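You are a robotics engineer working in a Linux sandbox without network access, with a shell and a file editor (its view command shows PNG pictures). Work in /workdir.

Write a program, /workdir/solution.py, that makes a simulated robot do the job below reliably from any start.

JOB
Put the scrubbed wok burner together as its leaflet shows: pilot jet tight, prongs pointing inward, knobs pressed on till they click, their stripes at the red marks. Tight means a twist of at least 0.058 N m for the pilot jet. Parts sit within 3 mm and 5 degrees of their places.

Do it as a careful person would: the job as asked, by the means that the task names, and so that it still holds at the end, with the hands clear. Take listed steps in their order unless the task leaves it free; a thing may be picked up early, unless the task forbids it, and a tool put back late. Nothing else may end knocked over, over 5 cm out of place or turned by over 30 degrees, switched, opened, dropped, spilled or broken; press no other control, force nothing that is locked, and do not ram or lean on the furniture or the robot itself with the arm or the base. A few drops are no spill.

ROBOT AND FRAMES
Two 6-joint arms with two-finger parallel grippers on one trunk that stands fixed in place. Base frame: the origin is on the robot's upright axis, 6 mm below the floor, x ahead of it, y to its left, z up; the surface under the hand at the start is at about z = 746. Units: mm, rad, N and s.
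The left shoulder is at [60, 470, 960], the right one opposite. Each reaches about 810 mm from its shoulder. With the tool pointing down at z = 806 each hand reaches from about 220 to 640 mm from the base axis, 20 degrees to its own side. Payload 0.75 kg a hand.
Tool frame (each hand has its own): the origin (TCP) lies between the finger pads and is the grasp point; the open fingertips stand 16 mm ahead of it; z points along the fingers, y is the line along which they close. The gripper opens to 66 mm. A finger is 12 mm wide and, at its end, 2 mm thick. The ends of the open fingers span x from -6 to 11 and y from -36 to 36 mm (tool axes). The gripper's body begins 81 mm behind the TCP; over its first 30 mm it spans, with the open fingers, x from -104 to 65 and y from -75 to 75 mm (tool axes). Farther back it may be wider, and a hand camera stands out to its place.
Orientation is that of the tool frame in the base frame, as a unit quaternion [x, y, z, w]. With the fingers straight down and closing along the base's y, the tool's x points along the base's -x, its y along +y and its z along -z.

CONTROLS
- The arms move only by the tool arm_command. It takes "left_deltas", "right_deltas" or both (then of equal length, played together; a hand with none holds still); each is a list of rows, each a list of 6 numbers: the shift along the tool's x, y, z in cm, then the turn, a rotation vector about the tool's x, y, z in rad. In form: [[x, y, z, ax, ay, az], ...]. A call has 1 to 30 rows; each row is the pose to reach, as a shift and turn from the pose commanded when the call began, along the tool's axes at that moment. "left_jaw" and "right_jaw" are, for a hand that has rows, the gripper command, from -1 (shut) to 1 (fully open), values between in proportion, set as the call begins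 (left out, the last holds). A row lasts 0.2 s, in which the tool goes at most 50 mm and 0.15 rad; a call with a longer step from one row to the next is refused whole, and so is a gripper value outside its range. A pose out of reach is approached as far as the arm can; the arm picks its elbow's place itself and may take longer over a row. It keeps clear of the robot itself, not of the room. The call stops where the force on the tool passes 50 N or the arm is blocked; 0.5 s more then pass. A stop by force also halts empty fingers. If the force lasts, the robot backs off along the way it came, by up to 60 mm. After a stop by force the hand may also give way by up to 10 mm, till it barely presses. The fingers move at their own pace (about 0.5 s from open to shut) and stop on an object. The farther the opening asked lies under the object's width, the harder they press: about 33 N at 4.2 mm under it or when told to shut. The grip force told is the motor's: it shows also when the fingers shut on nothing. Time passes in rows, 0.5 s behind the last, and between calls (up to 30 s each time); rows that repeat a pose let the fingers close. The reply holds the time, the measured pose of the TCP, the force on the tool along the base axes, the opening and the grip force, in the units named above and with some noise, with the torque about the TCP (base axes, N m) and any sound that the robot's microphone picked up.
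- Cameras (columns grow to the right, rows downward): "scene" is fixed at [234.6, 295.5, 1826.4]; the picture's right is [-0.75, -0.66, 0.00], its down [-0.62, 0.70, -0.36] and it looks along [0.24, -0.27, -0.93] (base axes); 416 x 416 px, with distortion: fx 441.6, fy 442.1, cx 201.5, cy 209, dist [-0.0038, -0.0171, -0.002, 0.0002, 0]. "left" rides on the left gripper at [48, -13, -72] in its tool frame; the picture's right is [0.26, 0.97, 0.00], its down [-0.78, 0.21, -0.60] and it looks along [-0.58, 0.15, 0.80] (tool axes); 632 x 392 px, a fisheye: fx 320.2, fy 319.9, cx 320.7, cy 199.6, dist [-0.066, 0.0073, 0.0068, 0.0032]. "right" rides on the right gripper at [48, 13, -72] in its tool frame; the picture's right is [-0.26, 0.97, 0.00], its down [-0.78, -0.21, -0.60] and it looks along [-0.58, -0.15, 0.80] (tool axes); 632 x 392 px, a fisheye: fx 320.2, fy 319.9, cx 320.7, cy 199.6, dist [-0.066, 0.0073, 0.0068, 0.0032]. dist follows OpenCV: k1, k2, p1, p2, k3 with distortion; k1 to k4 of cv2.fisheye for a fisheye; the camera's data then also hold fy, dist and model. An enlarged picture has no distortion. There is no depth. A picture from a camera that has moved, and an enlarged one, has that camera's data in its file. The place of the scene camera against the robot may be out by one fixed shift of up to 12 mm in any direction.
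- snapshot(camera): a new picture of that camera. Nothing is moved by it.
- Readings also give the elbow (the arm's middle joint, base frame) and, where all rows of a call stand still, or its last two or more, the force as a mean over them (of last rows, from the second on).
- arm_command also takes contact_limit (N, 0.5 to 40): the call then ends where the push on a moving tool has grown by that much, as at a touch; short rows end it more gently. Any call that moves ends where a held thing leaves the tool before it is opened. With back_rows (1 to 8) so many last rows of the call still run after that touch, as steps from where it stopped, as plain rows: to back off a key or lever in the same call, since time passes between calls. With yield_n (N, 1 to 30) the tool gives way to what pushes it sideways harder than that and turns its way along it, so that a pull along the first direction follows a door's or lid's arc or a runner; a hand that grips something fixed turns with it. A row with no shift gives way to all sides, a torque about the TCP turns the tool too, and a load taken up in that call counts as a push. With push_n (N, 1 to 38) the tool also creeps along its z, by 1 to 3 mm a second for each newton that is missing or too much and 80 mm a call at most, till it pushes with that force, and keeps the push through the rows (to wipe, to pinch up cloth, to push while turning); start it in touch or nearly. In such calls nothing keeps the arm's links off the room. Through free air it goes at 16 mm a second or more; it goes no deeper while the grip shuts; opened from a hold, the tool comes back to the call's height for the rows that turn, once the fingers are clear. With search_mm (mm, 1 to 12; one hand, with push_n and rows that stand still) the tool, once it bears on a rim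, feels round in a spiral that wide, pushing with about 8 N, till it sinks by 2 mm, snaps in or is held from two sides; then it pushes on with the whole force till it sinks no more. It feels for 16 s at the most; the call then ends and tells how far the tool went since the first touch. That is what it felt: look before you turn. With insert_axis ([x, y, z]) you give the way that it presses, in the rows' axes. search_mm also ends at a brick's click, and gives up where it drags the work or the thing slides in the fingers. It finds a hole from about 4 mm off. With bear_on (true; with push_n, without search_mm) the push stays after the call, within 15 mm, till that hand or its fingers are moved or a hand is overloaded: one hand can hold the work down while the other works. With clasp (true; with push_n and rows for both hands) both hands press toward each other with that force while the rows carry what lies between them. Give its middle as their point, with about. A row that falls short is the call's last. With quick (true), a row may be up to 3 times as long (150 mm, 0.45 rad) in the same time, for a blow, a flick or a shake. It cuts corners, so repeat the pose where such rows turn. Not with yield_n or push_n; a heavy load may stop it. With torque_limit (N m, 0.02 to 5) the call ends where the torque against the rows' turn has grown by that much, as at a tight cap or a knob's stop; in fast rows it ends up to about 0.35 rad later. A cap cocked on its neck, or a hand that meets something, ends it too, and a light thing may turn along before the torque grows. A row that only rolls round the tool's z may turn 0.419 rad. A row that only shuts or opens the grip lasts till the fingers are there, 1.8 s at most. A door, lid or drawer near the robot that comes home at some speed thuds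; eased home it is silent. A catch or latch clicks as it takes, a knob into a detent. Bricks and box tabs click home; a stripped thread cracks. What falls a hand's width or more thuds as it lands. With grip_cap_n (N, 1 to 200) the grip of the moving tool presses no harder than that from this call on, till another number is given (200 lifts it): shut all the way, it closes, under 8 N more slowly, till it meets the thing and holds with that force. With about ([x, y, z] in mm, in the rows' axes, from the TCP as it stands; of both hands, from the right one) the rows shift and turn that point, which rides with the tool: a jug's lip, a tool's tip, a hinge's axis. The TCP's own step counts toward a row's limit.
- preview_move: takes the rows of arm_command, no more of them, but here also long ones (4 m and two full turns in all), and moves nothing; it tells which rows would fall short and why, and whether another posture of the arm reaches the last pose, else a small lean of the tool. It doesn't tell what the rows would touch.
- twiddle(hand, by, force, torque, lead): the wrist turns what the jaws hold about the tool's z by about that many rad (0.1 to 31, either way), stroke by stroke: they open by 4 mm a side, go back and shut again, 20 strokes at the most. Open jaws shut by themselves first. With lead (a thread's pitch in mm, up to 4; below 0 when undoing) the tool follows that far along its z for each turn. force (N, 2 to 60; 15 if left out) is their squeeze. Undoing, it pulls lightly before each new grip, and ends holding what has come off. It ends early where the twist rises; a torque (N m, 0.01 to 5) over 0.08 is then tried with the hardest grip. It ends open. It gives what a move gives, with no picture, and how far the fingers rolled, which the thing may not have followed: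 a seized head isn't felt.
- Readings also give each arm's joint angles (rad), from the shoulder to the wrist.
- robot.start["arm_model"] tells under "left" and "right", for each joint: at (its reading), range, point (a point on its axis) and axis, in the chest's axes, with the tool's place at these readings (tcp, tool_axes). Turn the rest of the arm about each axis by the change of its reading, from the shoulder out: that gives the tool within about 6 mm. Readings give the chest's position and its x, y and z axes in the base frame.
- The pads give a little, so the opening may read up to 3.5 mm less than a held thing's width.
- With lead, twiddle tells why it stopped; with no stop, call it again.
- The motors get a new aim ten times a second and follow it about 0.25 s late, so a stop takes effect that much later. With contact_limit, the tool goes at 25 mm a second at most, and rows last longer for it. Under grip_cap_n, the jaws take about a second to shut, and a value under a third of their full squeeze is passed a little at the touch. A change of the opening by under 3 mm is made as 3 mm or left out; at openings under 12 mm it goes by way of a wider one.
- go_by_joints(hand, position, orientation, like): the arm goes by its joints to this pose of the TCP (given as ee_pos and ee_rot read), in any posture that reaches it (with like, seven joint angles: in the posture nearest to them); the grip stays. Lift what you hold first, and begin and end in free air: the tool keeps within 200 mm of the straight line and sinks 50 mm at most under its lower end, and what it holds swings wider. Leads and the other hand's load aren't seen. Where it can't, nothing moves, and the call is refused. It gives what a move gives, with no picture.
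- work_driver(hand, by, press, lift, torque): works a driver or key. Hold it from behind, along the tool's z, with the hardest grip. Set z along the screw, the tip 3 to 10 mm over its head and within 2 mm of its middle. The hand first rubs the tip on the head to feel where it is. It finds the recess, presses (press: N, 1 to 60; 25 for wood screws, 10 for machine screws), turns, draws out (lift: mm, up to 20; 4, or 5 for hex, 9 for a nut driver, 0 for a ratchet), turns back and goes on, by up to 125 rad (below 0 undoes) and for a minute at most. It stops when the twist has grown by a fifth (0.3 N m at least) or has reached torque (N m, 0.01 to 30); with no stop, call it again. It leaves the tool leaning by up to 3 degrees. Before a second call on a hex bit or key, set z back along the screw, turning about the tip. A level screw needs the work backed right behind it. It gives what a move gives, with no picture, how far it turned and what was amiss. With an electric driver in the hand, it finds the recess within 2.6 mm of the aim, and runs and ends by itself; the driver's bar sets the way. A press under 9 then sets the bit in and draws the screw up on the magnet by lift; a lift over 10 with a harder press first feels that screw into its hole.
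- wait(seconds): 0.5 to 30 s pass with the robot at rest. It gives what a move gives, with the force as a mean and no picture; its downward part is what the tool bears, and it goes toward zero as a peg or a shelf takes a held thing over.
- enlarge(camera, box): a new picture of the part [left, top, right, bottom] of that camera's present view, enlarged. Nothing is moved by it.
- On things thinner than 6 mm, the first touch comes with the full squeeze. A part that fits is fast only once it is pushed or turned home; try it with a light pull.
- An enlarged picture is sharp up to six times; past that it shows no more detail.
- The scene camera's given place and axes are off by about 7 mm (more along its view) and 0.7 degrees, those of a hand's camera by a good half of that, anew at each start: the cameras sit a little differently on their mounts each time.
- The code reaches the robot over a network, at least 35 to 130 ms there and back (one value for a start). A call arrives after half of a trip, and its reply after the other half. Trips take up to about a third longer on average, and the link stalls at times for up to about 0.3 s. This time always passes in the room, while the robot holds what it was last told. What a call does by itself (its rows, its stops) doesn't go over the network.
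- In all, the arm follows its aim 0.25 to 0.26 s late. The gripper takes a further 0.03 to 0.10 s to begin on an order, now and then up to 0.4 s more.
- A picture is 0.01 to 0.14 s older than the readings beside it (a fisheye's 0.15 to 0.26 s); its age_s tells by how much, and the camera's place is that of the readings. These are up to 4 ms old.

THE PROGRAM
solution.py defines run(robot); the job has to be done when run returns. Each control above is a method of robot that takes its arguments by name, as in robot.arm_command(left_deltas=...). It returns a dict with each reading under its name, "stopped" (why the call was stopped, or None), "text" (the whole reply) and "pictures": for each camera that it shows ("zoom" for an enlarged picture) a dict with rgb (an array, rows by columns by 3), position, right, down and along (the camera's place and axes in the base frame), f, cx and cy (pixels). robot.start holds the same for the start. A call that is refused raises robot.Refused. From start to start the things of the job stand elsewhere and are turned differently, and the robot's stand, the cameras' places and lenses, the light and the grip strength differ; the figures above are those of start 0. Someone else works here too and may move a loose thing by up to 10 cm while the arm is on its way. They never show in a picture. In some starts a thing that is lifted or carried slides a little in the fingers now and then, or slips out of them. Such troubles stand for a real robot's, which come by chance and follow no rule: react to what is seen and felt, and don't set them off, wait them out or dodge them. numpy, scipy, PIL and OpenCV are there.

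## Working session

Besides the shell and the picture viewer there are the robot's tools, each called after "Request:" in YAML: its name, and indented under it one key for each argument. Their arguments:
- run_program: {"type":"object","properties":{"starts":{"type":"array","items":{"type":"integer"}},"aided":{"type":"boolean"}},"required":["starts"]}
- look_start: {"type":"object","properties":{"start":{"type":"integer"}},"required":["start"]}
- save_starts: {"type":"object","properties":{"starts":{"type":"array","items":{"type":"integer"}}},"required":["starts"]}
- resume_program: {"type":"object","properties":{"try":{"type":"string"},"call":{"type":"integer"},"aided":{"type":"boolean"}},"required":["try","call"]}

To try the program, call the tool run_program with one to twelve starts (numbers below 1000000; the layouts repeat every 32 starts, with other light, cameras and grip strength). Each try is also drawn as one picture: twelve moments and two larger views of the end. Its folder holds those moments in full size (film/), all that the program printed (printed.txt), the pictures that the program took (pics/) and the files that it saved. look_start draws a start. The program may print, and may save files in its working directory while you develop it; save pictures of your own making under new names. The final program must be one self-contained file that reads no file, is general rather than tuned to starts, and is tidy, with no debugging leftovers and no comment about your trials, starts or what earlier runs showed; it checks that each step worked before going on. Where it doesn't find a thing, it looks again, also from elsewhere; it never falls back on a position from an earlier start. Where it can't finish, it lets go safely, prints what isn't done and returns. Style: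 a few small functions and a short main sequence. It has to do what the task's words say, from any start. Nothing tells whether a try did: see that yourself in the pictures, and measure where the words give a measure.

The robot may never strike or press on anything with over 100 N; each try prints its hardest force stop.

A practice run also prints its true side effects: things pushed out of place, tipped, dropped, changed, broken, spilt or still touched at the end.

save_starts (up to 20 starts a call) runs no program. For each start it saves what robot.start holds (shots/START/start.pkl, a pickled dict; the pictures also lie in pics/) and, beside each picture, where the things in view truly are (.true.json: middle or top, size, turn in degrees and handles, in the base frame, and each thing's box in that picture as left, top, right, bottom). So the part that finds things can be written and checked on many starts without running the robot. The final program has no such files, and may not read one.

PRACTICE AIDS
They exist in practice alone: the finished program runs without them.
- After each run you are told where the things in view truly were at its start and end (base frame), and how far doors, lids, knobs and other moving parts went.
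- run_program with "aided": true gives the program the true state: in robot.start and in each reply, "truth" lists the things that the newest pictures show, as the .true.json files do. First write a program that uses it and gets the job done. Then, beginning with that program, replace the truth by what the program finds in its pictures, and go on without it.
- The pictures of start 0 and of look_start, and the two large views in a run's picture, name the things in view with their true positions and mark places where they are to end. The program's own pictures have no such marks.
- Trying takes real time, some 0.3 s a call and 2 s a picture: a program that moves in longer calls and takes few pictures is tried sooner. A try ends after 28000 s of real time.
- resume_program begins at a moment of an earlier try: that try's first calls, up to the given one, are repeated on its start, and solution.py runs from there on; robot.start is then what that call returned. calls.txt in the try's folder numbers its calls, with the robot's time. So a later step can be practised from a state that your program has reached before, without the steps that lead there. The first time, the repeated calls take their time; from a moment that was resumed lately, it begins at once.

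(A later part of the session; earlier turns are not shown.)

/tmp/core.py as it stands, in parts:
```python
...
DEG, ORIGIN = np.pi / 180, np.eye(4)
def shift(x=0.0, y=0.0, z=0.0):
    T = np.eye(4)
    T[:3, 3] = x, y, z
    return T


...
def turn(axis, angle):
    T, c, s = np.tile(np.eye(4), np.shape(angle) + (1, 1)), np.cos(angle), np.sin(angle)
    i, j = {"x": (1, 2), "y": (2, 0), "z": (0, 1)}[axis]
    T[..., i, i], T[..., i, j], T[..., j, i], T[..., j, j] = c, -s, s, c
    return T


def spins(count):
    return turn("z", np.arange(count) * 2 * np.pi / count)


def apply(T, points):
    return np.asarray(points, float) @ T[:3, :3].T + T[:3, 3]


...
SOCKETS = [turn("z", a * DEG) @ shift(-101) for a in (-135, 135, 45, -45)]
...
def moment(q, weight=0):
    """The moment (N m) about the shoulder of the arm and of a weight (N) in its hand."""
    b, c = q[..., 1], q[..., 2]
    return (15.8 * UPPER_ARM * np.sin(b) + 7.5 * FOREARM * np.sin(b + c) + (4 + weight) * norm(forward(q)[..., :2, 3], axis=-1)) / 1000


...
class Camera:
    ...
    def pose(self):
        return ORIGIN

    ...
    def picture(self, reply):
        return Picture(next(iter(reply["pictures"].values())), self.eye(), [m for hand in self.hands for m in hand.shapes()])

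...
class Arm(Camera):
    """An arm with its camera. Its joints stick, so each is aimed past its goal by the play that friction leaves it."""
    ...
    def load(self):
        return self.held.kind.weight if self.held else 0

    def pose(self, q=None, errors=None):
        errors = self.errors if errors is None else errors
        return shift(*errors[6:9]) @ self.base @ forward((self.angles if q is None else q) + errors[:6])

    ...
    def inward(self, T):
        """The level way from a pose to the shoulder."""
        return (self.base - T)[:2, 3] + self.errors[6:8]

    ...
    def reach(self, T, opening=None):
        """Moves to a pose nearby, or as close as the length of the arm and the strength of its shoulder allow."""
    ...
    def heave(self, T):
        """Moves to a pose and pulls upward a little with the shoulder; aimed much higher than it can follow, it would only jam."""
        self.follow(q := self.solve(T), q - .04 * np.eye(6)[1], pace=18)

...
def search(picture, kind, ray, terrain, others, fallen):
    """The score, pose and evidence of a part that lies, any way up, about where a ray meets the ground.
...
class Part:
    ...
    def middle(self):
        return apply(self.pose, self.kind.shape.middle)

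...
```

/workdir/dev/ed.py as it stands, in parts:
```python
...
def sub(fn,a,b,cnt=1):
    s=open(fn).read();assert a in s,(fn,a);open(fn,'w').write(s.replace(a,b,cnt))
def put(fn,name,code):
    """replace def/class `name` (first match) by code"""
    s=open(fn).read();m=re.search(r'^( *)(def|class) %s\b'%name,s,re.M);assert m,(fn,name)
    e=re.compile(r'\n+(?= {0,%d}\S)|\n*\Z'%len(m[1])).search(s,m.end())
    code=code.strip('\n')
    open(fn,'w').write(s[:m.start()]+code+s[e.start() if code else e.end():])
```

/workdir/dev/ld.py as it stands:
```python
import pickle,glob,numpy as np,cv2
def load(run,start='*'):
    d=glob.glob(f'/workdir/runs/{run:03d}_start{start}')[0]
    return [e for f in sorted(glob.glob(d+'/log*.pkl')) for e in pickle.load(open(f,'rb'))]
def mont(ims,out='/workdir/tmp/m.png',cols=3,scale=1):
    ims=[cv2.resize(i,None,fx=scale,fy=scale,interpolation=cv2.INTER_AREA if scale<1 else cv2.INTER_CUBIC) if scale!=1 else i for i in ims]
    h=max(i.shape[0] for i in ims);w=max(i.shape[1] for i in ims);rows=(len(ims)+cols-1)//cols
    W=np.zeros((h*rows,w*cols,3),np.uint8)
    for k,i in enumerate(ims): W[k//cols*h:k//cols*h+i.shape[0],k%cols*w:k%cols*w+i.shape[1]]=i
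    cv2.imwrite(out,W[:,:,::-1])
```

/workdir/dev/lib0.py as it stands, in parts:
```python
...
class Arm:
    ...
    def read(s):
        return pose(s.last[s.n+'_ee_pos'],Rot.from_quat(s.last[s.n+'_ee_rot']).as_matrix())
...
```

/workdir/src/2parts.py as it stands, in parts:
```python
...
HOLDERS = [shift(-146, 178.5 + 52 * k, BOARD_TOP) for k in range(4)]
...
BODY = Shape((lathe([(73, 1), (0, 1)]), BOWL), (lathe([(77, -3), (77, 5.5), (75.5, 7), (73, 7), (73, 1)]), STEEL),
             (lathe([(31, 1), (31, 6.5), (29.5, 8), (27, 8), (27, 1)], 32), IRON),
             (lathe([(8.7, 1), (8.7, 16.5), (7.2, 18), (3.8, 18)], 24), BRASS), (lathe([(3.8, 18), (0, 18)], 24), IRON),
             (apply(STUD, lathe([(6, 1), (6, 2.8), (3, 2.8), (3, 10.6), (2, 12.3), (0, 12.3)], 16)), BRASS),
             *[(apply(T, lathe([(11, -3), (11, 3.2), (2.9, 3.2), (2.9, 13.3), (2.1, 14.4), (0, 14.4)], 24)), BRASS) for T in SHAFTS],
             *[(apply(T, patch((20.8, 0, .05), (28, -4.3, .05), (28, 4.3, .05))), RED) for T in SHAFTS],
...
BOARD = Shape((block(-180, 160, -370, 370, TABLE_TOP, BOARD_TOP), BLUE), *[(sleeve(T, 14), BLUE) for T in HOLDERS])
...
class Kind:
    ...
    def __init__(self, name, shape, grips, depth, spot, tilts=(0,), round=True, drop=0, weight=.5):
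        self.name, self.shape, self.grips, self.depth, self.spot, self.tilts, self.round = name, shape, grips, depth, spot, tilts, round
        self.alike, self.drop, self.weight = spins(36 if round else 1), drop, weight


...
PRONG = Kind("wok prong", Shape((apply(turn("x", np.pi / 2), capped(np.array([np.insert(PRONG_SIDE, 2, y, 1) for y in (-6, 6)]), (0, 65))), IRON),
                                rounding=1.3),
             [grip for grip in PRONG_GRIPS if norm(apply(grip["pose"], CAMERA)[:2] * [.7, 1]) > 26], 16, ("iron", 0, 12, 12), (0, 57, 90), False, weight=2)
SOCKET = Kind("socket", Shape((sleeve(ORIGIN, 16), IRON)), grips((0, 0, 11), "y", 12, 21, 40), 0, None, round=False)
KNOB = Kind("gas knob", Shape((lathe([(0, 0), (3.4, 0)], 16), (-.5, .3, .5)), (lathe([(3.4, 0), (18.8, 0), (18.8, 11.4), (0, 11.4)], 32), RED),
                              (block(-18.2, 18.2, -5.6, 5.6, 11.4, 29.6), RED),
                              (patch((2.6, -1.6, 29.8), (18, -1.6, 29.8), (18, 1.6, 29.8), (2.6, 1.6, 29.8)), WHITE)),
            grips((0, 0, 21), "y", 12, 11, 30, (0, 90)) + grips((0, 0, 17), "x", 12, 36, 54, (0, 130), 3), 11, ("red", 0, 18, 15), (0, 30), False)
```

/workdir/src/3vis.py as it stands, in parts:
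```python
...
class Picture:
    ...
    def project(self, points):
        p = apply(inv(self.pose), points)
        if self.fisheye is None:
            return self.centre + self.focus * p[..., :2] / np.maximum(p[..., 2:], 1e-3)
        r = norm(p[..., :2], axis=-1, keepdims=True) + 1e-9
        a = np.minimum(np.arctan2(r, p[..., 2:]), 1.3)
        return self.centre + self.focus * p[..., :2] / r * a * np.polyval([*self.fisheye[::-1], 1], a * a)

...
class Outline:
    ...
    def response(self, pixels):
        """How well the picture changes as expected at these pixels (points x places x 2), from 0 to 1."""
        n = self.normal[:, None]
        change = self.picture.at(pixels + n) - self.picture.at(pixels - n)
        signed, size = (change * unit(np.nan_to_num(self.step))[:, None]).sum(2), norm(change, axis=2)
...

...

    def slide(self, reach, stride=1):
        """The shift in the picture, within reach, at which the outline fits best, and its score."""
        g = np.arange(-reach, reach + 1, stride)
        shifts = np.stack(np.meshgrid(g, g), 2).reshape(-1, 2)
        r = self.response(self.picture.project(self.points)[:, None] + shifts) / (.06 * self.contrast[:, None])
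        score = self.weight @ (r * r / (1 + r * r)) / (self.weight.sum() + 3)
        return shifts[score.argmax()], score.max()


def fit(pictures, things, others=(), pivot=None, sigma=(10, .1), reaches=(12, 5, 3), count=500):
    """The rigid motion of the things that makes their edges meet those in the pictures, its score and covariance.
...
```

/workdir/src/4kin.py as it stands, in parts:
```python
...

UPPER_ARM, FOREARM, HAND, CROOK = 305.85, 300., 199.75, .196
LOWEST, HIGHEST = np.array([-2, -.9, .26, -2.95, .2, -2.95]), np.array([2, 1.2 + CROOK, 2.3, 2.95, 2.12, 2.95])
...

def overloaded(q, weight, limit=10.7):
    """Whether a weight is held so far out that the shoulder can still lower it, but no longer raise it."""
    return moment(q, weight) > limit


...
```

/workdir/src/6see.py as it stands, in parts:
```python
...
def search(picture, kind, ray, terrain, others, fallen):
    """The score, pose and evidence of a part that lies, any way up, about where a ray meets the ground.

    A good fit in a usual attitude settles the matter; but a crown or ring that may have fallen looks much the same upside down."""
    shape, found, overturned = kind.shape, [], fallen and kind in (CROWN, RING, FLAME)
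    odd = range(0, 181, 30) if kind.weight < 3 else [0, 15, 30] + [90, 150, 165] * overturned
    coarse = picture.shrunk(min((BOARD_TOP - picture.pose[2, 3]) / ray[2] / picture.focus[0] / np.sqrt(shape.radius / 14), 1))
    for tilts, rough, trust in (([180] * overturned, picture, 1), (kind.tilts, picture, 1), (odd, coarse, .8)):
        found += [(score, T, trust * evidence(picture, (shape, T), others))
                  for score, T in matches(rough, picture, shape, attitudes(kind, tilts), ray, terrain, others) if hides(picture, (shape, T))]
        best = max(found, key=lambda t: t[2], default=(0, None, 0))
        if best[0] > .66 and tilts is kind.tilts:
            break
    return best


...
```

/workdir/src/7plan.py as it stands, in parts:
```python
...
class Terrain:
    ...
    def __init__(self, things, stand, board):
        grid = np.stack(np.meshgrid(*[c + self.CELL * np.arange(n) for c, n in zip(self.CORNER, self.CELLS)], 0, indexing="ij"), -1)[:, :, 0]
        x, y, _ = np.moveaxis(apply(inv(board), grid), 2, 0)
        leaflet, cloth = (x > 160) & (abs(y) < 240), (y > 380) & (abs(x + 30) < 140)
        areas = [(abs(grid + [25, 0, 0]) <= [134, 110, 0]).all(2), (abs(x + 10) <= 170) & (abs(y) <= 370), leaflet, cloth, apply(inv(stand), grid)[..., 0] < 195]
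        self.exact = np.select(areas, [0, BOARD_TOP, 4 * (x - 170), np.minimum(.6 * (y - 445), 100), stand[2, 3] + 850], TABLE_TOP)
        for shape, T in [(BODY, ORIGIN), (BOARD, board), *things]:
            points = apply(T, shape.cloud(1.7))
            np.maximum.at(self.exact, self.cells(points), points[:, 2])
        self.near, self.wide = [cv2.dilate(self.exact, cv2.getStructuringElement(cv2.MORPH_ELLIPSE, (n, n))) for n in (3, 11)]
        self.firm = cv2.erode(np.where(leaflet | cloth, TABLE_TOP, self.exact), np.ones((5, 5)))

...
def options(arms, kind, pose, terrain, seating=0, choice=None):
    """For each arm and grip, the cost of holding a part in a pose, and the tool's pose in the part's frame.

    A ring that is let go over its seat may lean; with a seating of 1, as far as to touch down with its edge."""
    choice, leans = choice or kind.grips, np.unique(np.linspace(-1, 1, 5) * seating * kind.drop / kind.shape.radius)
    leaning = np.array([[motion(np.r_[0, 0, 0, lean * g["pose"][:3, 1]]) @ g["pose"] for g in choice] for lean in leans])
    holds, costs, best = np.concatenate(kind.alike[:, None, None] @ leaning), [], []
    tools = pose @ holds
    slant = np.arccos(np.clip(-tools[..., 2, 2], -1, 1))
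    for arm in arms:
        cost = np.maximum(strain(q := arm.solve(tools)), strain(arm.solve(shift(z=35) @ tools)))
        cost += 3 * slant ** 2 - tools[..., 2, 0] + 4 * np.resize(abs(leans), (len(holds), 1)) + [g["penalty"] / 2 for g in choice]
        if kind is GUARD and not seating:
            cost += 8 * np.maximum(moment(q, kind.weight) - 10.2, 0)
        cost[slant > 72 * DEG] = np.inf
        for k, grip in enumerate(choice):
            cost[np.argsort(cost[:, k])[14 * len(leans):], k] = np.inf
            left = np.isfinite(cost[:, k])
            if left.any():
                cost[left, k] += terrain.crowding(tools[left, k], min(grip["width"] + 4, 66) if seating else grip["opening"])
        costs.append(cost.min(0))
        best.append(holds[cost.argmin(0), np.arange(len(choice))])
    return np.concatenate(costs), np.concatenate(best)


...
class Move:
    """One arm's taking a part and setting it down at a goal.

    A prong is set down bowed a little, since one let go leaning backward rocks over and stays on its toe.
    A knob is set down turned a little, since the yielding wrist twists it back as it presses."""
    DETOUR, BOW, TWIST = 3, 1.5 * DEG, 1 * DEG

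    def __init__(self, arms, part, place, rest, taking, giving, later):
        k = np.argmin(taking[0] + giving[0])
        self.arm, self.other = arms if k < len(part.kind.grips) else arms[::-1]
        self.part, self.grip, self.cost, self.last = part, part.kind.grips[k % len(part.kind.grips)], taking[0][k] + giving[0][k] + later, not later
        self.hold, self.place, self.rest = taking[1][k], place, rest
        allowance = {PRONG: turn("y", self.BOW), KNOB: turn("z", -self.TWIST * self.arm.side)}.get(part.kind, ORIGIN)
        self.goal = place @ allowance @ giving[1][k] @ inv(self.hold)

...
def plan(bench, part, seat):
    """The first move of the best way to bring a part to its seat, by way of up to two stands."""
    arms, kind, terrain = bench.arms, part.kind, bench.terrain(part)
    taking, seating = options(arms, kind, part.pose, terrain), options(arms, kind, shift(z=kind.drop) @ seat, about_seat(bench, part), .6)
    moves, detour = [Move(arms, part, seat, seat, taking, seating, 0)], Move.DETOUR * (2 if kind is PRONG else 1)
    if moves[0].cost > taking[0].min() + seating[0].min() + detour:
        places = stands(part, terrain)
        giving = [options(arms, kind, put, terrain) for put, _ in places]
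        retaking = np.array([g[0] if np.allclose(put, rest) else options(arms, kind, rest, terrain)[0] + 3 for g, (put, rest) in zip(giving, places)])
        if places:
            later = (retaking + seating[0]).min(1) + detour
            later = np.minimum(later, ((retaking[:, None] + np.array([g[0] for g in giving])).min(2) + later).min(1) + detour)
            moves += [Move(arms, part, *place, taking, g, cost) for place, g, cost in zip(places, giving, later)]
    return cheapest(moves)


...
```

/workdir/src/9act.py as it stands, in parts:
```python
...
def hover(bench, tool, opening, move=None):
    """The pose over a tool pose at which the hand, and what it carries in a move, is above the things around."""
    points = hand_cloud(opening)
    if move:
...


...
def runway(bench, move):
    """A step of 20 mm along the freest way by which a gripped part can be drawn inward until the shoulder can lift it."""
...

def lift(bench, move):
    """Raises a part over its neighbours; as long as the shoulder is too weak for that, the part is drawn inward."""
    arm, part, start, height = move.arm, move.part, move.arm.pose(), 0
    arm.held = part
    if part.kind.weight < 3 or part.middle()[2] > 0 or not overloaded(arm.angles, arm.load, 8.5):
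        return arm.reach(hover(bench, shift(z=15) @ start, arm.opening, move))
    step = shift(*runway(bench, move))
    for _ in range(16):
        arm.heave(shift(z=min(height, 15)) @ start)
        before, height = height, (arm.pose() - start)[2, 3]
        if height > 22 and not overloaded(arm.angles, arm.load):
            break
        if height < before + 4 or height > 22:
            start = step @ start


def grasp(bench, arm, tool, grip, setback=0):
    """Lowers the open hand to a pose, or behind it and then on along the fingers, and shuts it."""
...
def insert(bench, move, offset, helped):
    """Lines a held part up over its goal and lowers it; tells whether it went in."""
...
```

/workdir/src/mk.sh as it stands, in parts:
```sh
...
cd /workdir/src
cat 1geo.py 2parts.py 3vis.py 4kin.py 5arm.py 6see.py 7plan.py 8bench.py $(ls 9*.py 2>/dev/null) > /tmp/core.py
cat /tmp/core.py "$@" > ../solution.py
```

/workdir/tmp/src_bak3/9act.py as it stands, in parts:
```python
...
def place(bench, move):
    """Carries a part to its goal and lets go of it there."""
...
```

```bash
cd /workdir/dev; cat util.py | head -40; cat > s1.py <<'E'
from util import *
import glob
rows=[]
for d in sorted(glob.glob('/workdir/runs/0[45]*')):
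    try: S=pickle.load(open(d+'/sends.pkl','rb'))
    except Exception: continue
    for i,s in enumerate(S[:-1]):
        if 'heave' in s['by'] and 'heave' not in S[i+1]['by']:
            j=i
            while 'heave' in S[j]['by']: j-=1
            n=S[i+1]
            rows.append((moment(s['q'],s['load']),d.split('/')[-1],s['n'],s['arm'][0],s['load'],i-j,round((s['aim']-s['q'])[1]*1000),round(s['pose'][2,3]-S[j]['pose'][2,3]),round(norm((s['pose']-S[j]['pose'])[:2,3])),round(s['op']),round(norm((n['pose']-s['pose'])[:3,3]))))
print(len(rows))
for r in sorted(rows):
    if r[6]<-57 or r[5]>8 or r[-1]<20: print('%.2f'%r[0],*r[1:])
import collections
for op in (0,10,19):
    a=np.array([(r[0],r[6]) for r in rows if op<=r[9]<op+9]);print(op,len(a),np.percentile(a,[0,10,50,90,100],axis=0).T)
E
python s1.py
```

```text
import sys,pickle,glob,time
sys.path.insert(0,'/tmp');sys.path.insert(1,'/workdir/dev')
from core import *
from ld import mont
np.set_printoptions(suppress=True,linewidth=200,precision=2)
def draw(pic,outl,scale=1,gamma=.7):
    I=(255*(pic.rgb/255.)**gamma).astype('u1')
    if scale!=1: I=cv2.resize(I,None,fx=scale,fy=scale,interpolation=cv2.INTER_CUBIC)
    for o in outl:
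        if not len(o.points): continue
        pl,st=o.peaks(o.points,3);now=pic.project(o.points)
        good=(st*np.exp(-(pl-(now*o.normal).sum(1)[:,None])**2/4.5)).max(1)
        for p,g in zip(now,good): cv2.circle(I,tuple(int(v) for v in ((p+.5)*scale-.5)*16),12,(0,255,0) if g>.4 else (255,0,255),-1,cv2.LINE_AA,4)
    return I
import json
def world(s):
    t=[t for t in json.load(open(f'/workdir/shots/{s}/pics/000_scene.true.json'))['things'] if 'body' in t['name']][0]
    return inv(shift(*t['centre'][:2],t['foot_top_z'][0]+45)@turn('z',(t['yaw']+90)*DEG)@shift(17.5))
def tload(run,n):
    d=pickle.load(open(sorted(glob.glob(('/workdir/runs/%s*'%run).replace('/*','')))[0]+'/t%04d.pkl'%n,'rb'))
    P=d['pose'];data=dict(rgb=cv2.imdecode(d['png'],1),position=P[:3,3],right=P[:3,0],down=P[:3,1],along=P[:3,2],f=d['focus'][0],fy=d['focus'][1],cx=d['centre'][0]+.5,cy=d['centre'][1]+.5)
    if d['fisheye'] is not None: data.update(model='fisheye',dist=d['fisheye'])
    p=Picture(data);sh=[s for o in d['op'] for s in (fingertips(round(o)),knuckles(round(o)),PALM)];p.masks=list(zip(sh,d['masks']));return p,d
def crop(p,shape,T,scale,gamma=.5,dots=True,pad=15):
    o=Outline(p,[(shape,T)]);I=draw(p,[o] if dots else [],scale,gamma);px=p.project(apply(T,shape.quads.reshape(-1,3)))
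    a,b=np.maximum(px.min(0)-pad,0).astype(int)*scale,(px.max(0)+pad).astype(int)*scale;return I[a[1]:b[1],a[0]:b[0]]
def sheet(L,fn,cols):
    H=max(i.shape[0] for i in L);W=max(i.shape[1] for i in L);L=[np.pad(i,((0,H-i.shape[0]),(0,W-i.shape[1]),(0,0))) for i in L]
    while len(L)%cols: L.append(L[0]*0)
    cv2.imwrite(fn,np.vstack([np.hstack(L[i:i+cols]) for i in range(0,len(L),cols)])[...,::-1])
import re
KINDS={k.name:k for k in (JET,INNER,CROWN,RING,FLAME,GUARD,PRONG,KNOB)}
def tracks(runs,kind,lo=.5):
    """(run,n,picture,d,true middle,true tilt)"""
    for run in runs:
        for l in open(sorted(glob.glob('/workdir/runs/%s*'%run))[0]+'/log.txt'):
            m=re.match(r'\[(\d+)\] +track %s (\S+) .*truth\[(.*)\] t(\d+)'%kind.name,l)
            if m and float(m[2])>lo:
                off=np.array(m[3].split(),float)
                if norm(off)<9:
215
9.90 043_start52 550 l 3 2 -59 27 7 2 813
9.94 040_start14 440 l 5 9 -56 30 95 21 304
9.98 045_start59 410 r 5 9 -58 28 118 21 395
10.00 051_start61 594 l 3 2 -61 27 5 4 4
10.01 051_start61 626 l 3 2 -65 26 4 3 3
10.04 041_start28 610 l 5 2 -58 24 5 22 329
10.05 041_start15 573 r 3 2 -60 27 4 16 843
10.05 040_start16 328 r 5 9 -56 30 117 22 534
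10.05 051_start61 656 l 3 2 -60 28 4 4 4
10.11 051_start61 687 l 3 2 -58 27 5 4 6
10.13 051_start66 428 l 3 2 -59 29 3 4 814
10.14 040_start14 517 l 3 2 -60 28 5 16 329
10.22 051_start45 444 r 3 2 -59 31 5 16 871
10.32 045_start45 421 r 5 9 -51 33 97 21 547
10.36 040_start27 514 l 3 4 -58 24 37 3 331
10.37 045_start44 429 l 5 4 -60 26 36 22 327
10.37 043_start34 368 r 5 5 -61 25 56 21 352
10.38 051_start24 393 r 5 11 -49 32 158 21 370
10.42 041_start28 569 r 5 9 -56 29 119 21 944
10.42 041_start15 471 r 5 6 -61 27 76 21 955
10.43 045_start56 445 r 5 10 -59 29 158 22 370
10.46 045_start48 341 r 5 7 -59 30 97 22 532
10.46 051_start23 341 r 5 9 -59 29 139 21 500
10.47 043_start61 459 r 5 8 -58 31 115 22 467
10.47 043_start30 564 r 3 2 -63 29 3 16 849
10.48 041_start19 331 r 5 5 -59 29 56 22 361
10.49 045_start56 486 l 5 4 -61 27 35 21 299
10.55 041_start23 369 r 5 8 -60 29 98 22 448
10.55 043_start33 396 r 5 6 -60 28 57 22 345
10.56 045_start35 376 r 5 6 -59 22 77 21 387
10.57 051_start43 336 r 5 6 -59 30 76 21 400
10.59 045_start43 396 r 5 6 -60 29 77 21 398
10.59 043_start38 440 r 5 11 -54 31 159 21 395
10.60 040_start17 580 l 5 5 -60 29 55 21 284
10.60 041_start15 523 l 5 6 -60 31 73 21 308
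10.61 040_start17 533 r 5 7 -59 29 96 22 393
10.61 045_start47 517 l 5 3 -58 29 14 22 327
10.62 043_start40 484 r 5 8 -58 31 117 22 402
10.64 051_start30 659 l 5 3 -58 29 16 22 292
10.66 040_start27 443 r 5 6 -63 28 78 22 371
10.67 043_start42 443 l 5 6 -59 31 53 21 301
10.69 043_start42 521 l 3 3 -61 32 14 16 319
10.70 040_start24 451 r 5 9 -50 36 136 21 367
10.71 051_start10 534 l 3 1 -30 25 8 0 1
11.43 043_start39 548 l 5 2 -34 42 10 0 0
0 58 [[  8.48   9.8   10.05  10.2   11.43]
 [-65.   -58.   -51.   -41.   -28.  ]]
10 67 [[  8.93   9.49  10.04  10.61  10.69]
 [-63.   -57.   -50.   -43.   -39.  ]]
19 90 [[  8.8   10.22  10.49  10.67  10.7 ]
 [-63.   -60.   -55.   -49.   -43.  ]]
```

```bash
cd /workdir/dev; cat > s2.py <<'E'
from util import *
import glob,collections
W=collections.defaultdict(list)
for d in sorted(glob.glob('/workdir/runs/0[45]*')):
    try: S=pickle.load(open(d+'/sends.pkl','rb'))
    except Exception: continue
    g=[]
    for i,s in enumerate(S[:-1]):
        if 'tare' in s['by']:
            k=(s['load'],int(s['op']>9))
            W[k].append(s['F'][2])
            if k==(3,0): g.append('%.1f'%s['F'][2])
        if 'heave' in s['by'] and 'heave' not in S[i+1]['by'] and s['load']==3 and s['op']<9: g.append('(M%.1f lag%d q1 %.2f)'%(moment(s['q'],3),round((s['aim']-s['q'])[1]*1000),s['q'][1]))
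    if g and float(re.search(r'M([\d.]+)',' '.join(g)+' M0')[1])>9.9: print(d.split('/')[-1],*g)
for k in sorted(W): print(k,len(W[k]),np.percentile(W[k],[5,25,50,75,95]))
E
python s2.py
```

```text
040_start16 (M10.0 lag-57 q1 0.90) -1.2
040_start17 (M10.0 lag-48 q1 1.03) -1.9
040_start18 (M10.1 lag-49 q1 1.03) -2.2
040_start27 (M10.4 lag-58 q1 1.03) -2.4 (M9.8 lag-54 q1 1.05) -4.4
041_start15 (M10.1 lag-42 q1 1.03) -1.0
041_start21 (M10.0 lag-48 q1 1.08) -2.3
041_start23 (M10.1 lag-53 q1 1.08) -1.5
041_start25 (M10.1 lag-55 q1 1.01) -2.7
041_start26 (M10.1 lag-52 q1 1.06) -1.7
041_start28 (M10.1 lag-48 q1 1.04) -0.7
041_start9 (M10.1 lag-47 q1 0.97) -2.3
043_start30 (M10.1 lag-46 q1 0.91) -4.0
043_start33 (M10.0 lag-45 q1 0.92) -1.2
043_start34 (M10.1 lag-51 q1 1.02) -0.3
043_start36 (M10.2 lag-47 q1 1.13) -1.1
043_start37 (M10.1 lag-46 q1 1.11) -2.1
043_start38 (M10.1 lag-55 q1 0.95) -1.9
043_start39 (M10.1 lag-51 q1 1.05) -1.5
043_start40 (M10.0 lag-38 q1 1.02) -2.2
043_start42 (M10.0 lag-52 q1 1.02) -3.3
045_start35 (M10.1 lag-41 q1 1.01) 0.3
045_start41 (M10.2 lag-52 q1 1.01) -3.0
045_start43 (M10.1 lag-53 q1 0.93) -0.1
045_start44 (M10.2 lag-46 q1 1.06) -1.5
045_start47 (M10.1 lag-55 q1 1.07) -0.8
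045_start48 (M10.0 lag-44 q1 0.97) -1.3
045_start49 (M10.1 lag-45 q1 1.04) -0.4 -0.2 -1.2 -1.2 -0.1 (M10.1 lag-42 q1 1.03) -1.0
045_start50 (M10.0 lag-50 q1 0.99) -1.7
045_start56 (M10.0 lag-54 q1 1.05) -2.6
045_start59 (M10.6 lag-51 q1 1.07) -2.1 (M9.9 lag-44 q1 1.09) -2.8
051_start10 (M10.7 lag-30 q1 1.12) (M10.0 lag-48 q1 1.01) -3.8
051_start24 (M10.1 lag-55 q1 1.06) -1.0
051_start43 (M10.1 lag-43 q1 0.94) -0.7
051_start48 (M10.0 lag-46 q1 1.00) -1.2
051_start61 (M10.0 lag-61 q1 1.06) -3.4 (M10.0 lag-65 q1 1.07) -4.4 (M10.1 lag-60 q1 1.07) -4.4 (M10.1 lag-58 q1 1.08) -4.1
051_start66 (M10.1 lag-59 q1 1.03) -3.1
051_start7 (M10.0 lag-43 q1 1.03) -0.5
051_start9 (M10.4 lag-57 q1 1.07) -0.9
(0, 1) 1310 [-0.1   0.6   1.    1.48  2.1 ]
(0.5, 0) 1 [0.3 0.3 0.3 0.3 0.3]
(0.5, 1) 443 [-1.19 -0.2   0.5   1.    1.7 ]
(2, 1) 311 [-2.65 -1.5  -0.8  -0.15  2.85]
(3, 0) 59 [-4.42 -2.9  -1.9  -1.15 -0.19]
(3, 1) 66 [-3.5  -2.8  -2.3  -1.7  -1.12]
(5, 1) 87 [-6.72 -5.55 -4.8  -3.9  -3.02]
```

```bash
cd /workdir/dev; cat rp.py; cat p7.py | head -40; free -m; ls ../runs | tail -30; du -sh ../runs; df -h /workdir | tail -1
```

```text
"""replay of a tidy run's pictures: R=Replay(run,start); b=R.bench(); R.goto(b,n)"""
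from util import *
import os,core
class Replay:
    class Refused(Exception): pass
    def __init__(s,run,start):
        s.start=pickle.load(open(f'/workdir/shots/{start}/start.pkl','rb'));s.reply=dict(s.start)
        s.files=sorted(glob.glob(f'/workdir/runs/{run}_start{start}/pics/*.png'),key=lambda f:int(os.path.basename(f).split('_')[0]))[3:];s.k=0
        s.nums=[int(os.path.basename(f).split('_')[0]) for f in s.files]
        s.mounts={}
        for n in('left','right'):
            T=shift(*s.start[n+'_ee_pos']);T[:3,:3]=Rotation.from_quat(s.start[n+'_ee_rot']).as_matrix();s.mounts[n]=inv(T)@Picture(s.start['pictures'][n]).given
    def data(s,k): return dict(json.load(open(s.files[k][:-3]+'json')),rgb=cv2.imread(s.files[k])[...,::-1].copy())
    def at(s,n):
        T=Picture(s.data(s.k)).given@inv(s.mounts[n]);s.reply=dict(s.reply,**{n+'_ee_pos':T[:3,3],n+'_ee_rot':Rotation.from_matrix(T[:3,:3]).as_quat()});return s.reply
    def snapshot(s,**k): s.k+=1;return dict(pictures=dict(a=s.data(s.k-1)))
    enlarge=snapshot
    def bench(s):
        b=Bench(s);Arm.follow=lambda a,*x,**k:a.note(s.at(a.name))
        for a in b.arms: a.angles=np.array([1.2*a.side,-.35,2.05,0,1.44,0])
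        b.find_burner()
        for a in b.arms:
            s.k=[i for i,f in enumerate(s.files) if f.endswith(a.name+'.png')][0];b.calibrate(a);a.angles=np.array([1.2*a.side,-.35,2.05,0,1.44,0])
        return b
    def goto(s,arm,n): s.k=s.nums.index(n);arm.note(s.at(arm.name))
def assembled(b):
    for kind,seat in STEPS:
        p=[p for p in b.parts if p.kind is kind and p.seat is None][0];p.pose=p.seat=seat
def tw(T): return twist_of(T)*[1,1,1,57.3,57.3,57.3]
# fallen parts: plan chains from random poses
from p1 import *
class Sc: mount=ORIGIN
rng=np.random.default_rng(int(sys.argv[1]))
for it in range(int(sys.argv[2])):
    s=int(rng.integers(32));n=int(rng.choice([3,3,4]));W,P=layout(s);b=Bench.__new__(Bench);b.arms=[A('L',W),A('R',W)];b.stand=W;b.board=ORIGIN;b.parts=[Part(k,T) for k,T in P];b.scene=Sc();b.earlier=[]
    for a in b.arms: a.shoulder=inv(W)@a.base;a.held=None;a.side=1 if a.name=="L" else -1
    for kind,seat in STEPS[:n]:
        p=[p for p in b.parts if p.kind is kind and p.seat is None][0];p.pose=p.seat=seat
    b.restand(shift(*-pulls(b).sum(0)))
    kind,seat=STEPS[n];p=[p for p in b.parts if p.kind is kind and p.seat is None][0]
    tilt={PRONG:[90,-90],INNER:[82,180],CROWN:[30,180,180],RING:[180],FLAME:[180]}[kind];tilt=rng.choice(tilt)
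    R=turn('z',rng.uniform(0,6.28))@turn('x',tilt*DEG);xy=[rng.uniform(-80,40),rng.uniform(160,250)] if kind is PRONG else [rng.uniform(-310,-240),rng.uniform(-250,100)]
    p.pose=b.terrain(p).landing(kind.shape,R,np.r_[xy,500],np.array([0,0,-1.]));w='';t0=time.time()
    for _ in range(5):
        m=plan(b,p,seat)
        if not m: w+='XXX';break
        w+=' %s%02d%s%s'%(m.arm.name,round(np.degrees(np.arccos(-m.hold[2,2]))),'u' if m.hold[2,0]>0 else 'd','.~=#'[min(3,m.grip['penalty'])]);p.pose=m.rest
        if m.last: w+='%.0f'%m.cost;break
    print(s,n,kind.name,tilt,np.round(xy),w,'%.0fs'%(time.time()-t0),flush=True)
               total        used        free      shared  buff/cache   available
Mem:            3984         406        3420          13         425        3578
Swap:              0           0           0
045_start50
045_start56
045_start59
046_start64
046_start65
046_start66
046_start67
046_start68
046_start69
046_start70
046_start71
046_start72
046_start73
046_start74
046_start75
048_start45
049_start45
050_start45
051_start10
051_start23
051_start24
051_start30
051_start39
051_start43
051_start45
051_start48
051_start61
051_start66
051_start7
051_start9
13G	../runs
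/dev/vda        252G   15G   67G  18% /
```

```bash
cd /workdir/dev; cat > s3.py <<'E'
from util import *
import glob,os
def lean(T):
    k=np.argmin([norm((T-S)[:3,3]) for S in SOCKETS]);R=inv(SOCKETS[k])@T
    return k,norm(R[:3,3]),np.degrees(np.arctan2(R[0,2],R[2,2]))
out=[]
for d in sorted(glob.glob('/workdir/runs/0[45]*')):
    try: S=pickle.load(open(d+'/sends.pkl','rb'))
    except Exception: continue
    L=open(d+'/log.txt').read().split('\n');ev=[]
    for l in L:
        m=re.match(r'\[(\d+)\] +(.*)',l)
        if m: ev.append((int(m[1]),m[2]))
    for i,(n,l) in enumerate(ev):
        if l.startswith('pick wok prong') and ' last ' in l:
            j=i+1
            while j<len(ev) and not ev[j][1].startswith(('pick','STEP','MISHAP')): j+=1
            seg=ev[i:j];rel=[k for k,(n,x) in enumerate(seg) if x.startswith('jaws') and not x.startswith('jaws n=1 0')]
            if not rel: continue
            nr=seg[rel[0]][0];tb=[n for n,x in seg[:rel[0]] if x.startswith('track')][-1];ta=[(n,x) for n,x in seg[rel[0]:] if x.startswith('track')]
            if len(ta)<2 or not os.path.exists(d+'/t%04d.pkl'%tb): continue
            B=pickle.load(open(d+'/t%04d.pkl'%tb,'rb'))['result'][1];A=pickle.load(open(d+'/t%04d.pkl'%ta[1][0],'rb'))['result'][1]
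            k,_,lb=lean(B);_,_,la=lean(A);arm=l.split()[3]
            ss=[s for s in S if s['arm']==arm and s['n']<=nr];s0=[s for s in ss if s['n']<=tb][-1]
            carried=any(x.startswith('carry') for n,x in seg)
            if not carried: s0=[s for s in ss if 'grasp' in s['by']][-1]
            px=lambda s:apply(inv(SOCKETS[k])@s['pose'],Arm.PAD)
            settled=any('settle' in s['by'] for s in ss if s['n']>tb)
            seq=[(s['by'][-3][0],np.degrees((px(s)-px(s0))[0]/62)+lb) for s in ss if s['n']>s0['n']]
            out.append((k,arm[0],l.split()[8],carried,settled,lb,seq[-2][1],la,ta[1][1].split()[-1],d.split('/')[-1],nr,' '.join('%s%.1f'%x for x in seq)))
pickle.dump(out,open('/tmp/lean.pkl','wb'))
for key in sorted({o[:5] for o in out}):
    a=np.array([o[5:8] for o in out if o[:5]==key]);print(key,len(a),'before %.1f+-%.1f  release %.1f+-%.1f  bad %d'%(a[:,0].mean(),a[:,0].std(),a[:,1].mean(),a[:,1].std(),(abs(a[:,2])>2.2).sum()))
for o in out:
    if abs(o[7])>2.2 or not o[3]: print(*o[:5],'%.1f %.1f -> %.1f'%o[5:8],*o[8:])
E
python s3.py
```

```text
(np.int64(0), 'l', '55', False, True) 2 before 6.4+-0.3  release 2.3+-0.3  bad 0
(np.int64(0), 'l', '55', True, False) 37 before 1.1+-0.7  release 0.8+-1.0  bad 0
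(np.int64(0), 'l', '55', True, True) 9 before 0.9+-0.5  release 0.7+-1.4  bad 1
(np.int64(0), 'r', '12', True, False) 2 before 1.2+-0.7  release -0.6+-0.1  bad 0
(np.int64(1), 'l', '12', False, True) 2 before 2.3+-4.4  release -2.7+-3.1  bad 1
(np.int64(1), 'l', '12', True, False) 17 before 1.1+-0.8  release 1.0+-0.8  bad 0
(np.int64(1), 'l', '12', True, True) 7 before -0.7+-1.2  release 0.6+-1.3  bad 2
(np.int64(1), 'r', '55', False, True) 2 before 3.0+-3.4  release 1.9+-0.8  bad 0
(np.int64(1), 'r', '55', True, False) 15 before 1.4+-0.2  release 1.4+-0.7  bad 0
(np.int64(1), 'r', '55', True, True) 10 before 1.2+-0.5  release 0.7+-1.0  bad 0
(np.int64(2), 'l', '55', True, False) 35 before 1.7+-0.4  release 1.9+-0.8  bad 3
(np.int64(2), 'l', '55', True, True) 11 before 1.8+-0.3  release 1.5+-0.4  bad 0
(np.int64(2), 'r', '12', False, False) 3 before 2.8+-0.2  release 3.0+-0.3  bad 2
(np.int64(2), 'r', '12', False, True) 9 before 4.5+-2.0  release 3.5+-1.3  bad 6
(np.int64(2), 'r', '55', True, False) 2 before 1.1+-1.0  release 1.3+-1.3  bad 0
(np.int64(3), 'l', '12', False, False) 3 before 2.8+-0.2  release 2.9+-0.2  bad 2
(np.int64(3), 'l', '12', False, True) 4 before 4.1+-1.4  release 2.6+-0.4  bad 1
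(np.int64(3), 'l', '12', True, False) 42 before 1.8+-0.6  release 2.0+-0.9  bad 3
(np.int64(3), 'l', '12', True, True) 7 before 1.0+-0.8  release 2.4+-0.8  bad 3
(np.int64(3), 'r', '55', False, True) 2 before 3.0+-0.1  release 1.9+-0.4  bad 0
3 l 12 True False 2.6 2.8 -> 4.3 t5 040_start14 801 p2.8 l2.9
3 l 12 False True 4.1 2.4 -> -0.6 t0 040_start14 830 t4.1 s2.3 t2.2 l2.2 l2.2 l2.3 s2.3 p2.4 l2.4
3 l 12 True False 1.9 1.1 -> 3.0 t3 040_start24 862 p1.1 l1.0
3 l 12 False False 2.8 2.8 -> 3.6 t4 040_start24 886 t2.8 p2.8 l2.9
3 l 12 False True 3.4 2.2 -> -0.4 t0 040_start24 912 t3.4 s2.3 t2.2 l2.2 l2.3 s2.2 p2.2 l1.6
3 l 12 True True 1.6 2.4 -> 3.2 t4 040_start27 1139 s1.7 t1.8 l2.5 s2.3 p2.4 l2.5
3 r 55 False True 3.1 1.5 -> -0.2 t0 040_start27 1168 t3.1 s1.8 t1.6 l1.6 l1.7 l1.7 l1.6 s1.4 p1.5 l1.5
1 r 55 False True -0.3 1.1 -> 0.1 t0 041_start15 1064 t-0.3 s0.9 t0.9 l0.7 l0.7 l0.8 l0.7 l0.9 l0.9 s1.0 p1.1 l1.0
2 l 55 True False 1.6 1.8 -> 6.6 t7 041_start26 750 p1.8 l1.8
2 r 12 False True 6.3 2.6 -> 0.1 t0 041_start26 794 t6.3 s2.3 t2.8 l2.6 s2.7 p2.6 l2.3
1 l 12 True True -0.4 2.1 -> 6.9 t7 041_start28 844 s2.8 t2.9 l2.8 l2.6 l2.4 s2.4 p2.1 l2.4
1 r 55 False True 6.4 2.7 -> 0.3 t0 041_start28 885 t6.5 s3.7 t3.4 l3.5 l3.3 l3.2 l3.1 l3.1 l3.1 s2.9 p2.7 l2.7
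1 l 12 False True -2.1 -5.8 -> 6.2 t7 043_start42 1023 t-2.2 s-2.3 t-3.0 l-3.0 l-3.4 l-3.8 l-4.9 l-5.6 s-5.6 p-5.8 l-5.1
3 l 12 True True 1.0 3.2 -> 2.7 t3 043_start61 875 s2.0 t2.6 l3.1 l3.2 s3.2 p3.2 l3.2
3 l 12 False True 2.6 3.3 -> 3.3 t3 043_start61 903 t2.6 s2.3 t2.2 l2.3 l2.8 l3.3 s3.3 p3.3 l3.3
3 l 12 False False 3.1 3.2 -> 6.5 t7 043_start61 923 t3.1 p3.2 l3.2
3 l 12 False True 6.3 2.6 -> 0.2 t0 043_start61 954 t6.3 s2.4 t2.5 l2.6 s2.6 p2.6 l2.6
0 l 55 False True 6.7 2.5 -> 0.3 t0 045_start35 1019 t6.7 s3.0 t2.7 l2.6 l2.6 l2.6 l2.7 s2.8 p2.5 l2.6
2 l 55 True False 1.2 1.6 -> 6.7 t7 045_start43 771 p1.6 l2.2
2 r 12 False True 6.3 6.6 -> 6.7 t7 045_start43 815 t6.3 s3.8 t3.9 l4.1 l4.1 l4.2 l4.4 l4.6 l4.9 l5.4 l5.9 l6.3 l6.4 l6.6 s6.6 p6.6 l6.3
2 r 12 False True 6.5 3.3 -> -0.1 t0 045_start43 846 t6.5 s3.0 t3.1 l3.3 s3.3 p3.3 l2.6
1 l 12 True True -0.2 1.9 -> -2.4 t0 045_start46 658 s2.1 t2.0 s2.0 p1.9 l2.1
0 l 55 True True 0.8 -2.4 -> 6.4 t7 045_start48 577 s-1.5 t-1.9 l-1.9 l-2.2 l-2.3 s-2.4 p-2.4 l3.2
0 l 55 False True 6.1 2.0 -> 0.2 t0 045_start48 622 t6.1 s1.7 t2.0 l2.0 l2.0 l2.1 s1.9 p2.0 l4.9
3 l 12 True False 2.4 1.9 -> 6.4 t7 045_start48 837 p1.9 l-1.7
2 l 55 True False 1.7 1.7 -> 2.7 t3 045_start49 944 p1.7 l2.0
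2 r 12 False False 2.5 2.5 -> 0.5 t0 045_start49 971 t2.5 p2.5 l2.3
3 l 12 True True 1.6 3.0 -> 2.8 t3 045_start59 1097 s2.4 t2.3 l2.4 l2.4 s3.0 p3.0 l2.6
3 r 55 False True 2.8 2.3 -> 0.1 t0 045_start59 1133 t2.8 s1.5 t1.5 l1.4 l1.5 l1.8 s2.3 p2.3 l2.3
1 l 12 False True 6.7 0.5 -> -0.4 t0 051_start10 1113 t6.7 s2.7 t1.8 l1.9 l1.9 l1.3 l1.3 l1.0 l0.9 l0.3 s0.4 p0.5 l0.9
3 l 12 False False 2.6 2.7 -> -0.3 t0 051_start43 930 t2.6 p2.7 l2.7
2 r 12 False True -0.1 3.4 -> 3.6 t4 051_start66 1021 t0.5 s1.6 t2.0 l2.9 l3.3 l3.6 s3.4 p3.4 l2.6
2 r 12 False False 3.0 3.2 -> 4.0 t4 051_start66 1048 t3.2 p3.2 l2.4
2 r 12 False True 3.5 2.5 -> 4.3 t4 051_start66 1082 t3.5 s1.8 t1.9 l1.9 l1.9 l2.0 l2.3 s2.4 p2.5 l1.6
2 r 12 False True 3.7 2.8 -> 3.3 t3 051_start66 1119 t3.8 s2.1 t2.2 l2.2 l2.2 l2.2 l2.2 l2.2 l2.3 l2.5 s2.5 p2.8 l2.4
2 r 12 False False 2.9 3.2 -> 4.2 t4 051_start66 1152 t2.9 p3.2 l3.0
2 r 12 False True 3.6 2.7 -> 6.9 t7 051_start66 1184 t3.6 s1.5 t1.7 l1.9 l2.5 s2.0 p2.7 l1.9
2 r 12 False True 6.2 4.8 -> 5.1 t5 051_start66 1215 t6.2 s2.7 t3.1 l3.4 l3.4 l3.6 s3.7 p4.8 l4.0
2 r 12 False True 4.4 2.6 -> 0.6 t0 051_start66 1254 t4.4 s1.5 t1.5 l1.4 l1.5 l1.7 l1.8 l2.3 s2.4 p2.6 l2.3
```

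```bash
cd /workdir/dev; cat > /tmp/e1.py <<'E'
import sys;sys.path.insert(0,'/workdir/dev')
from ed import *
put('9act.py','lift','''
def lift(bench, move):
    """Raises a part over its neighbours; as long as the shoulder is too weak for that, the part is drawn inward."""
    arm, part, start, height = move.arm, move.part, move.arm.pose(), 0
    arm.held = part
    if part.kind.heavy and part.middle()[2] < 0:
        step = shift(*runway(bench, move))
        for _ in range(16):
            if not overloaded(arm.angles, arm.load, np.interp(height, (0, 22), (8.5, STRENGTH))):
                break
            arm.heave(shift(z=min(height, 15)) @ start)
            before, height = height, (arm.pose() - start)[2, 3]
            if height < before + 4 or height > 22:
                start = step @ start
    if height < 22:
        arm.reach(hover(bench, shift(z=15) @ arm.pose(), arm.opening, move))
''')
sub('2parts.py','self.alike, self.drop, self.weight = spins(36 if round else 1), drop, weight','self.alike, self.drop, self.weight, self.heavy = spins(36 if round else 1), drop, weight, weight >= 3')
sub('6see.py','odd = range(0, 181, 30) if kind.weight < 3 else [0, 15, 30] + [90, 150, 165] * overturned','odd = [0, 15, 30] + [90, 150, 165] * overturned if kind.heavy else range(0, 181, 30)')
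sub('4kin.py','UPPER_ARM, FOREARM, HAND, CROOK = 305.85, 300., 199.75, .196','UPPER_ARM, FOREARM, HAND, CROOK, STRENGTH = 305.85, 300., 199.75, .196, 10.7')
sub('4kin.py','limit=10.7','limit=STRENGTH')
sub('7plan.py','cost += 8 * np.maximum(moment(q, kind.weight) - 10.2, 0)','cost += np.interp(moment(q, kind.weight), (8.5, 10.2, 13), (0, .8, 23))')
sub('7plan.py','''    A prong is set down bowed a little, since one let go leaning backward rocks over and stays on its toe.
    A knob is set down turned a little, since the yielding wrist twists it back as it presses."""
    DETOUR, BOW, TWIST = 3, 1.5 * DEG, 1 * DEG
''','''    A prong let go leaning backward rocks over onto its toe, so it is bowed a little, and more where the yielding arm pushes it back.
    A knob is set down turned a little, since the yielding wrist twists it back as it presses."""
    DETOUR = 3
''')
sub('7plan.py','{PRONG: turn("y", self.BOW), KNOB: turn("z", -self.TWIST * self.arm.side)}','{PRONG: turn("y", (1 - .7 * place[0, 0]) * DEG), KNOB: turn("z", -self.arm.side * DEG)}')
sub('7plan.py','for shape, T in [(BODY, ORIGIN), (BOARD, board), *things]:','for shape, T in [(BODY, ORIGIN), *[(SOCKET.shape, board @ T @ shift(z=-2)) for T in HOLDERS], *things]:')
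sub('7plan.py','''            later = np.minimum(later, ((retaking[:, None] + np.array([g[0] for g in giving])).min(2) + later).min(1) + detour)''','''            later = np.minimum(later, (retaking + np.min([g[0] + cost for g, cost in zip(giving, later)], 0)).min(1) + detour)''')
put('3vis.py','slide','''
    def slide(self, reach, stride=1):
        """The shift in the picture, within reach, at which the outline fits best, and its score."""
        g, pixels, scores = np.arange(-reach, reach + 1, stride), self.picture.project(self.points)[:, None], []
        shifts = np.stack(np.meshgrid(g, g), 2).reshape(-1, 2)
        for batch in np.array_split(shifts, 1 + len(shifts) // 1000):
            r = self.response(pixels + batch) / (.06 * self.contrast[:, None])
            scores += list(self.weight @ (r * r / (1 + r * r)) / (self.weight.sum() + 3))
        return shifts[np.argmax(scores)], max(scores)
''')
E
python /tmp/e1.py; ../src/mk.sh dbg.py full.py; OMP_NUM_THREADS=1 python m1.py; grep -h "stopped in" ../runs/0[345]*/log.txt | sed -E "s/.*hand\): //; s/[0-9.]+/N/g" | cut -c1-100 | sort | uniq -c
```

```text
start (10, 10)
libs (89, 89)
core (99, 99)
bench (163, 180)
terrain peak 30 kept 11 (164, 180) 0.3s
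outline peak 25 kept 0 (179, 180) 0.0s
hides peak 25 kept 0 (179, 180) 0.0s
keep peak 8 kept 0 (179, 180) 0.1s
rough peak 10 kept 0 (179, 180) 0.3s
search peak 25 kept 0 (179, 180) 24.4s
evid peak 4 kept 0 (179, 180) 0.0s
track peak 7 kept 0 (179, 180) 0.7s
search peak 5 kept 0 (179, 180) 2.6s
spots peak 38 kept 0 (181, 181) 0.0s
plan wok prong peak 39 kept 0 (185, 185) 0.4s
plan wind guard peak 39 kept 0 (185, 185) 0.3s
plan flame ring peak 39 kept 0 (185, 185) 0.4s
plan burner ring peak 39 kept 0 (185, 185) 0.4s
plan gas knob peak 39 kept 0 (185, 185) 16.5s
plan gas knob peak 39 kept 0 (185, 185) 0.2s
plan flame crown peak 39 kept 0 (185, 185) 0.3s
plan inner burner peak 39 kept 0 (185, 185) 0.2s
plan pilot jet peak 39 kept 0 (185, 185) 0.3s
strokes peak 30 kept 0 (186, 186) 0.4s
     11 the arm was blocked (hand on something outside); the commanded pose is now the measured one']
     32 the arm was blocked; the commanded pose is now the measured one']
      6 the force on the tool passed its limit at N N (the readings are from after the stop); the commanded 
     43 the held thing left the tool; the commanded pose is now the measured one']
```

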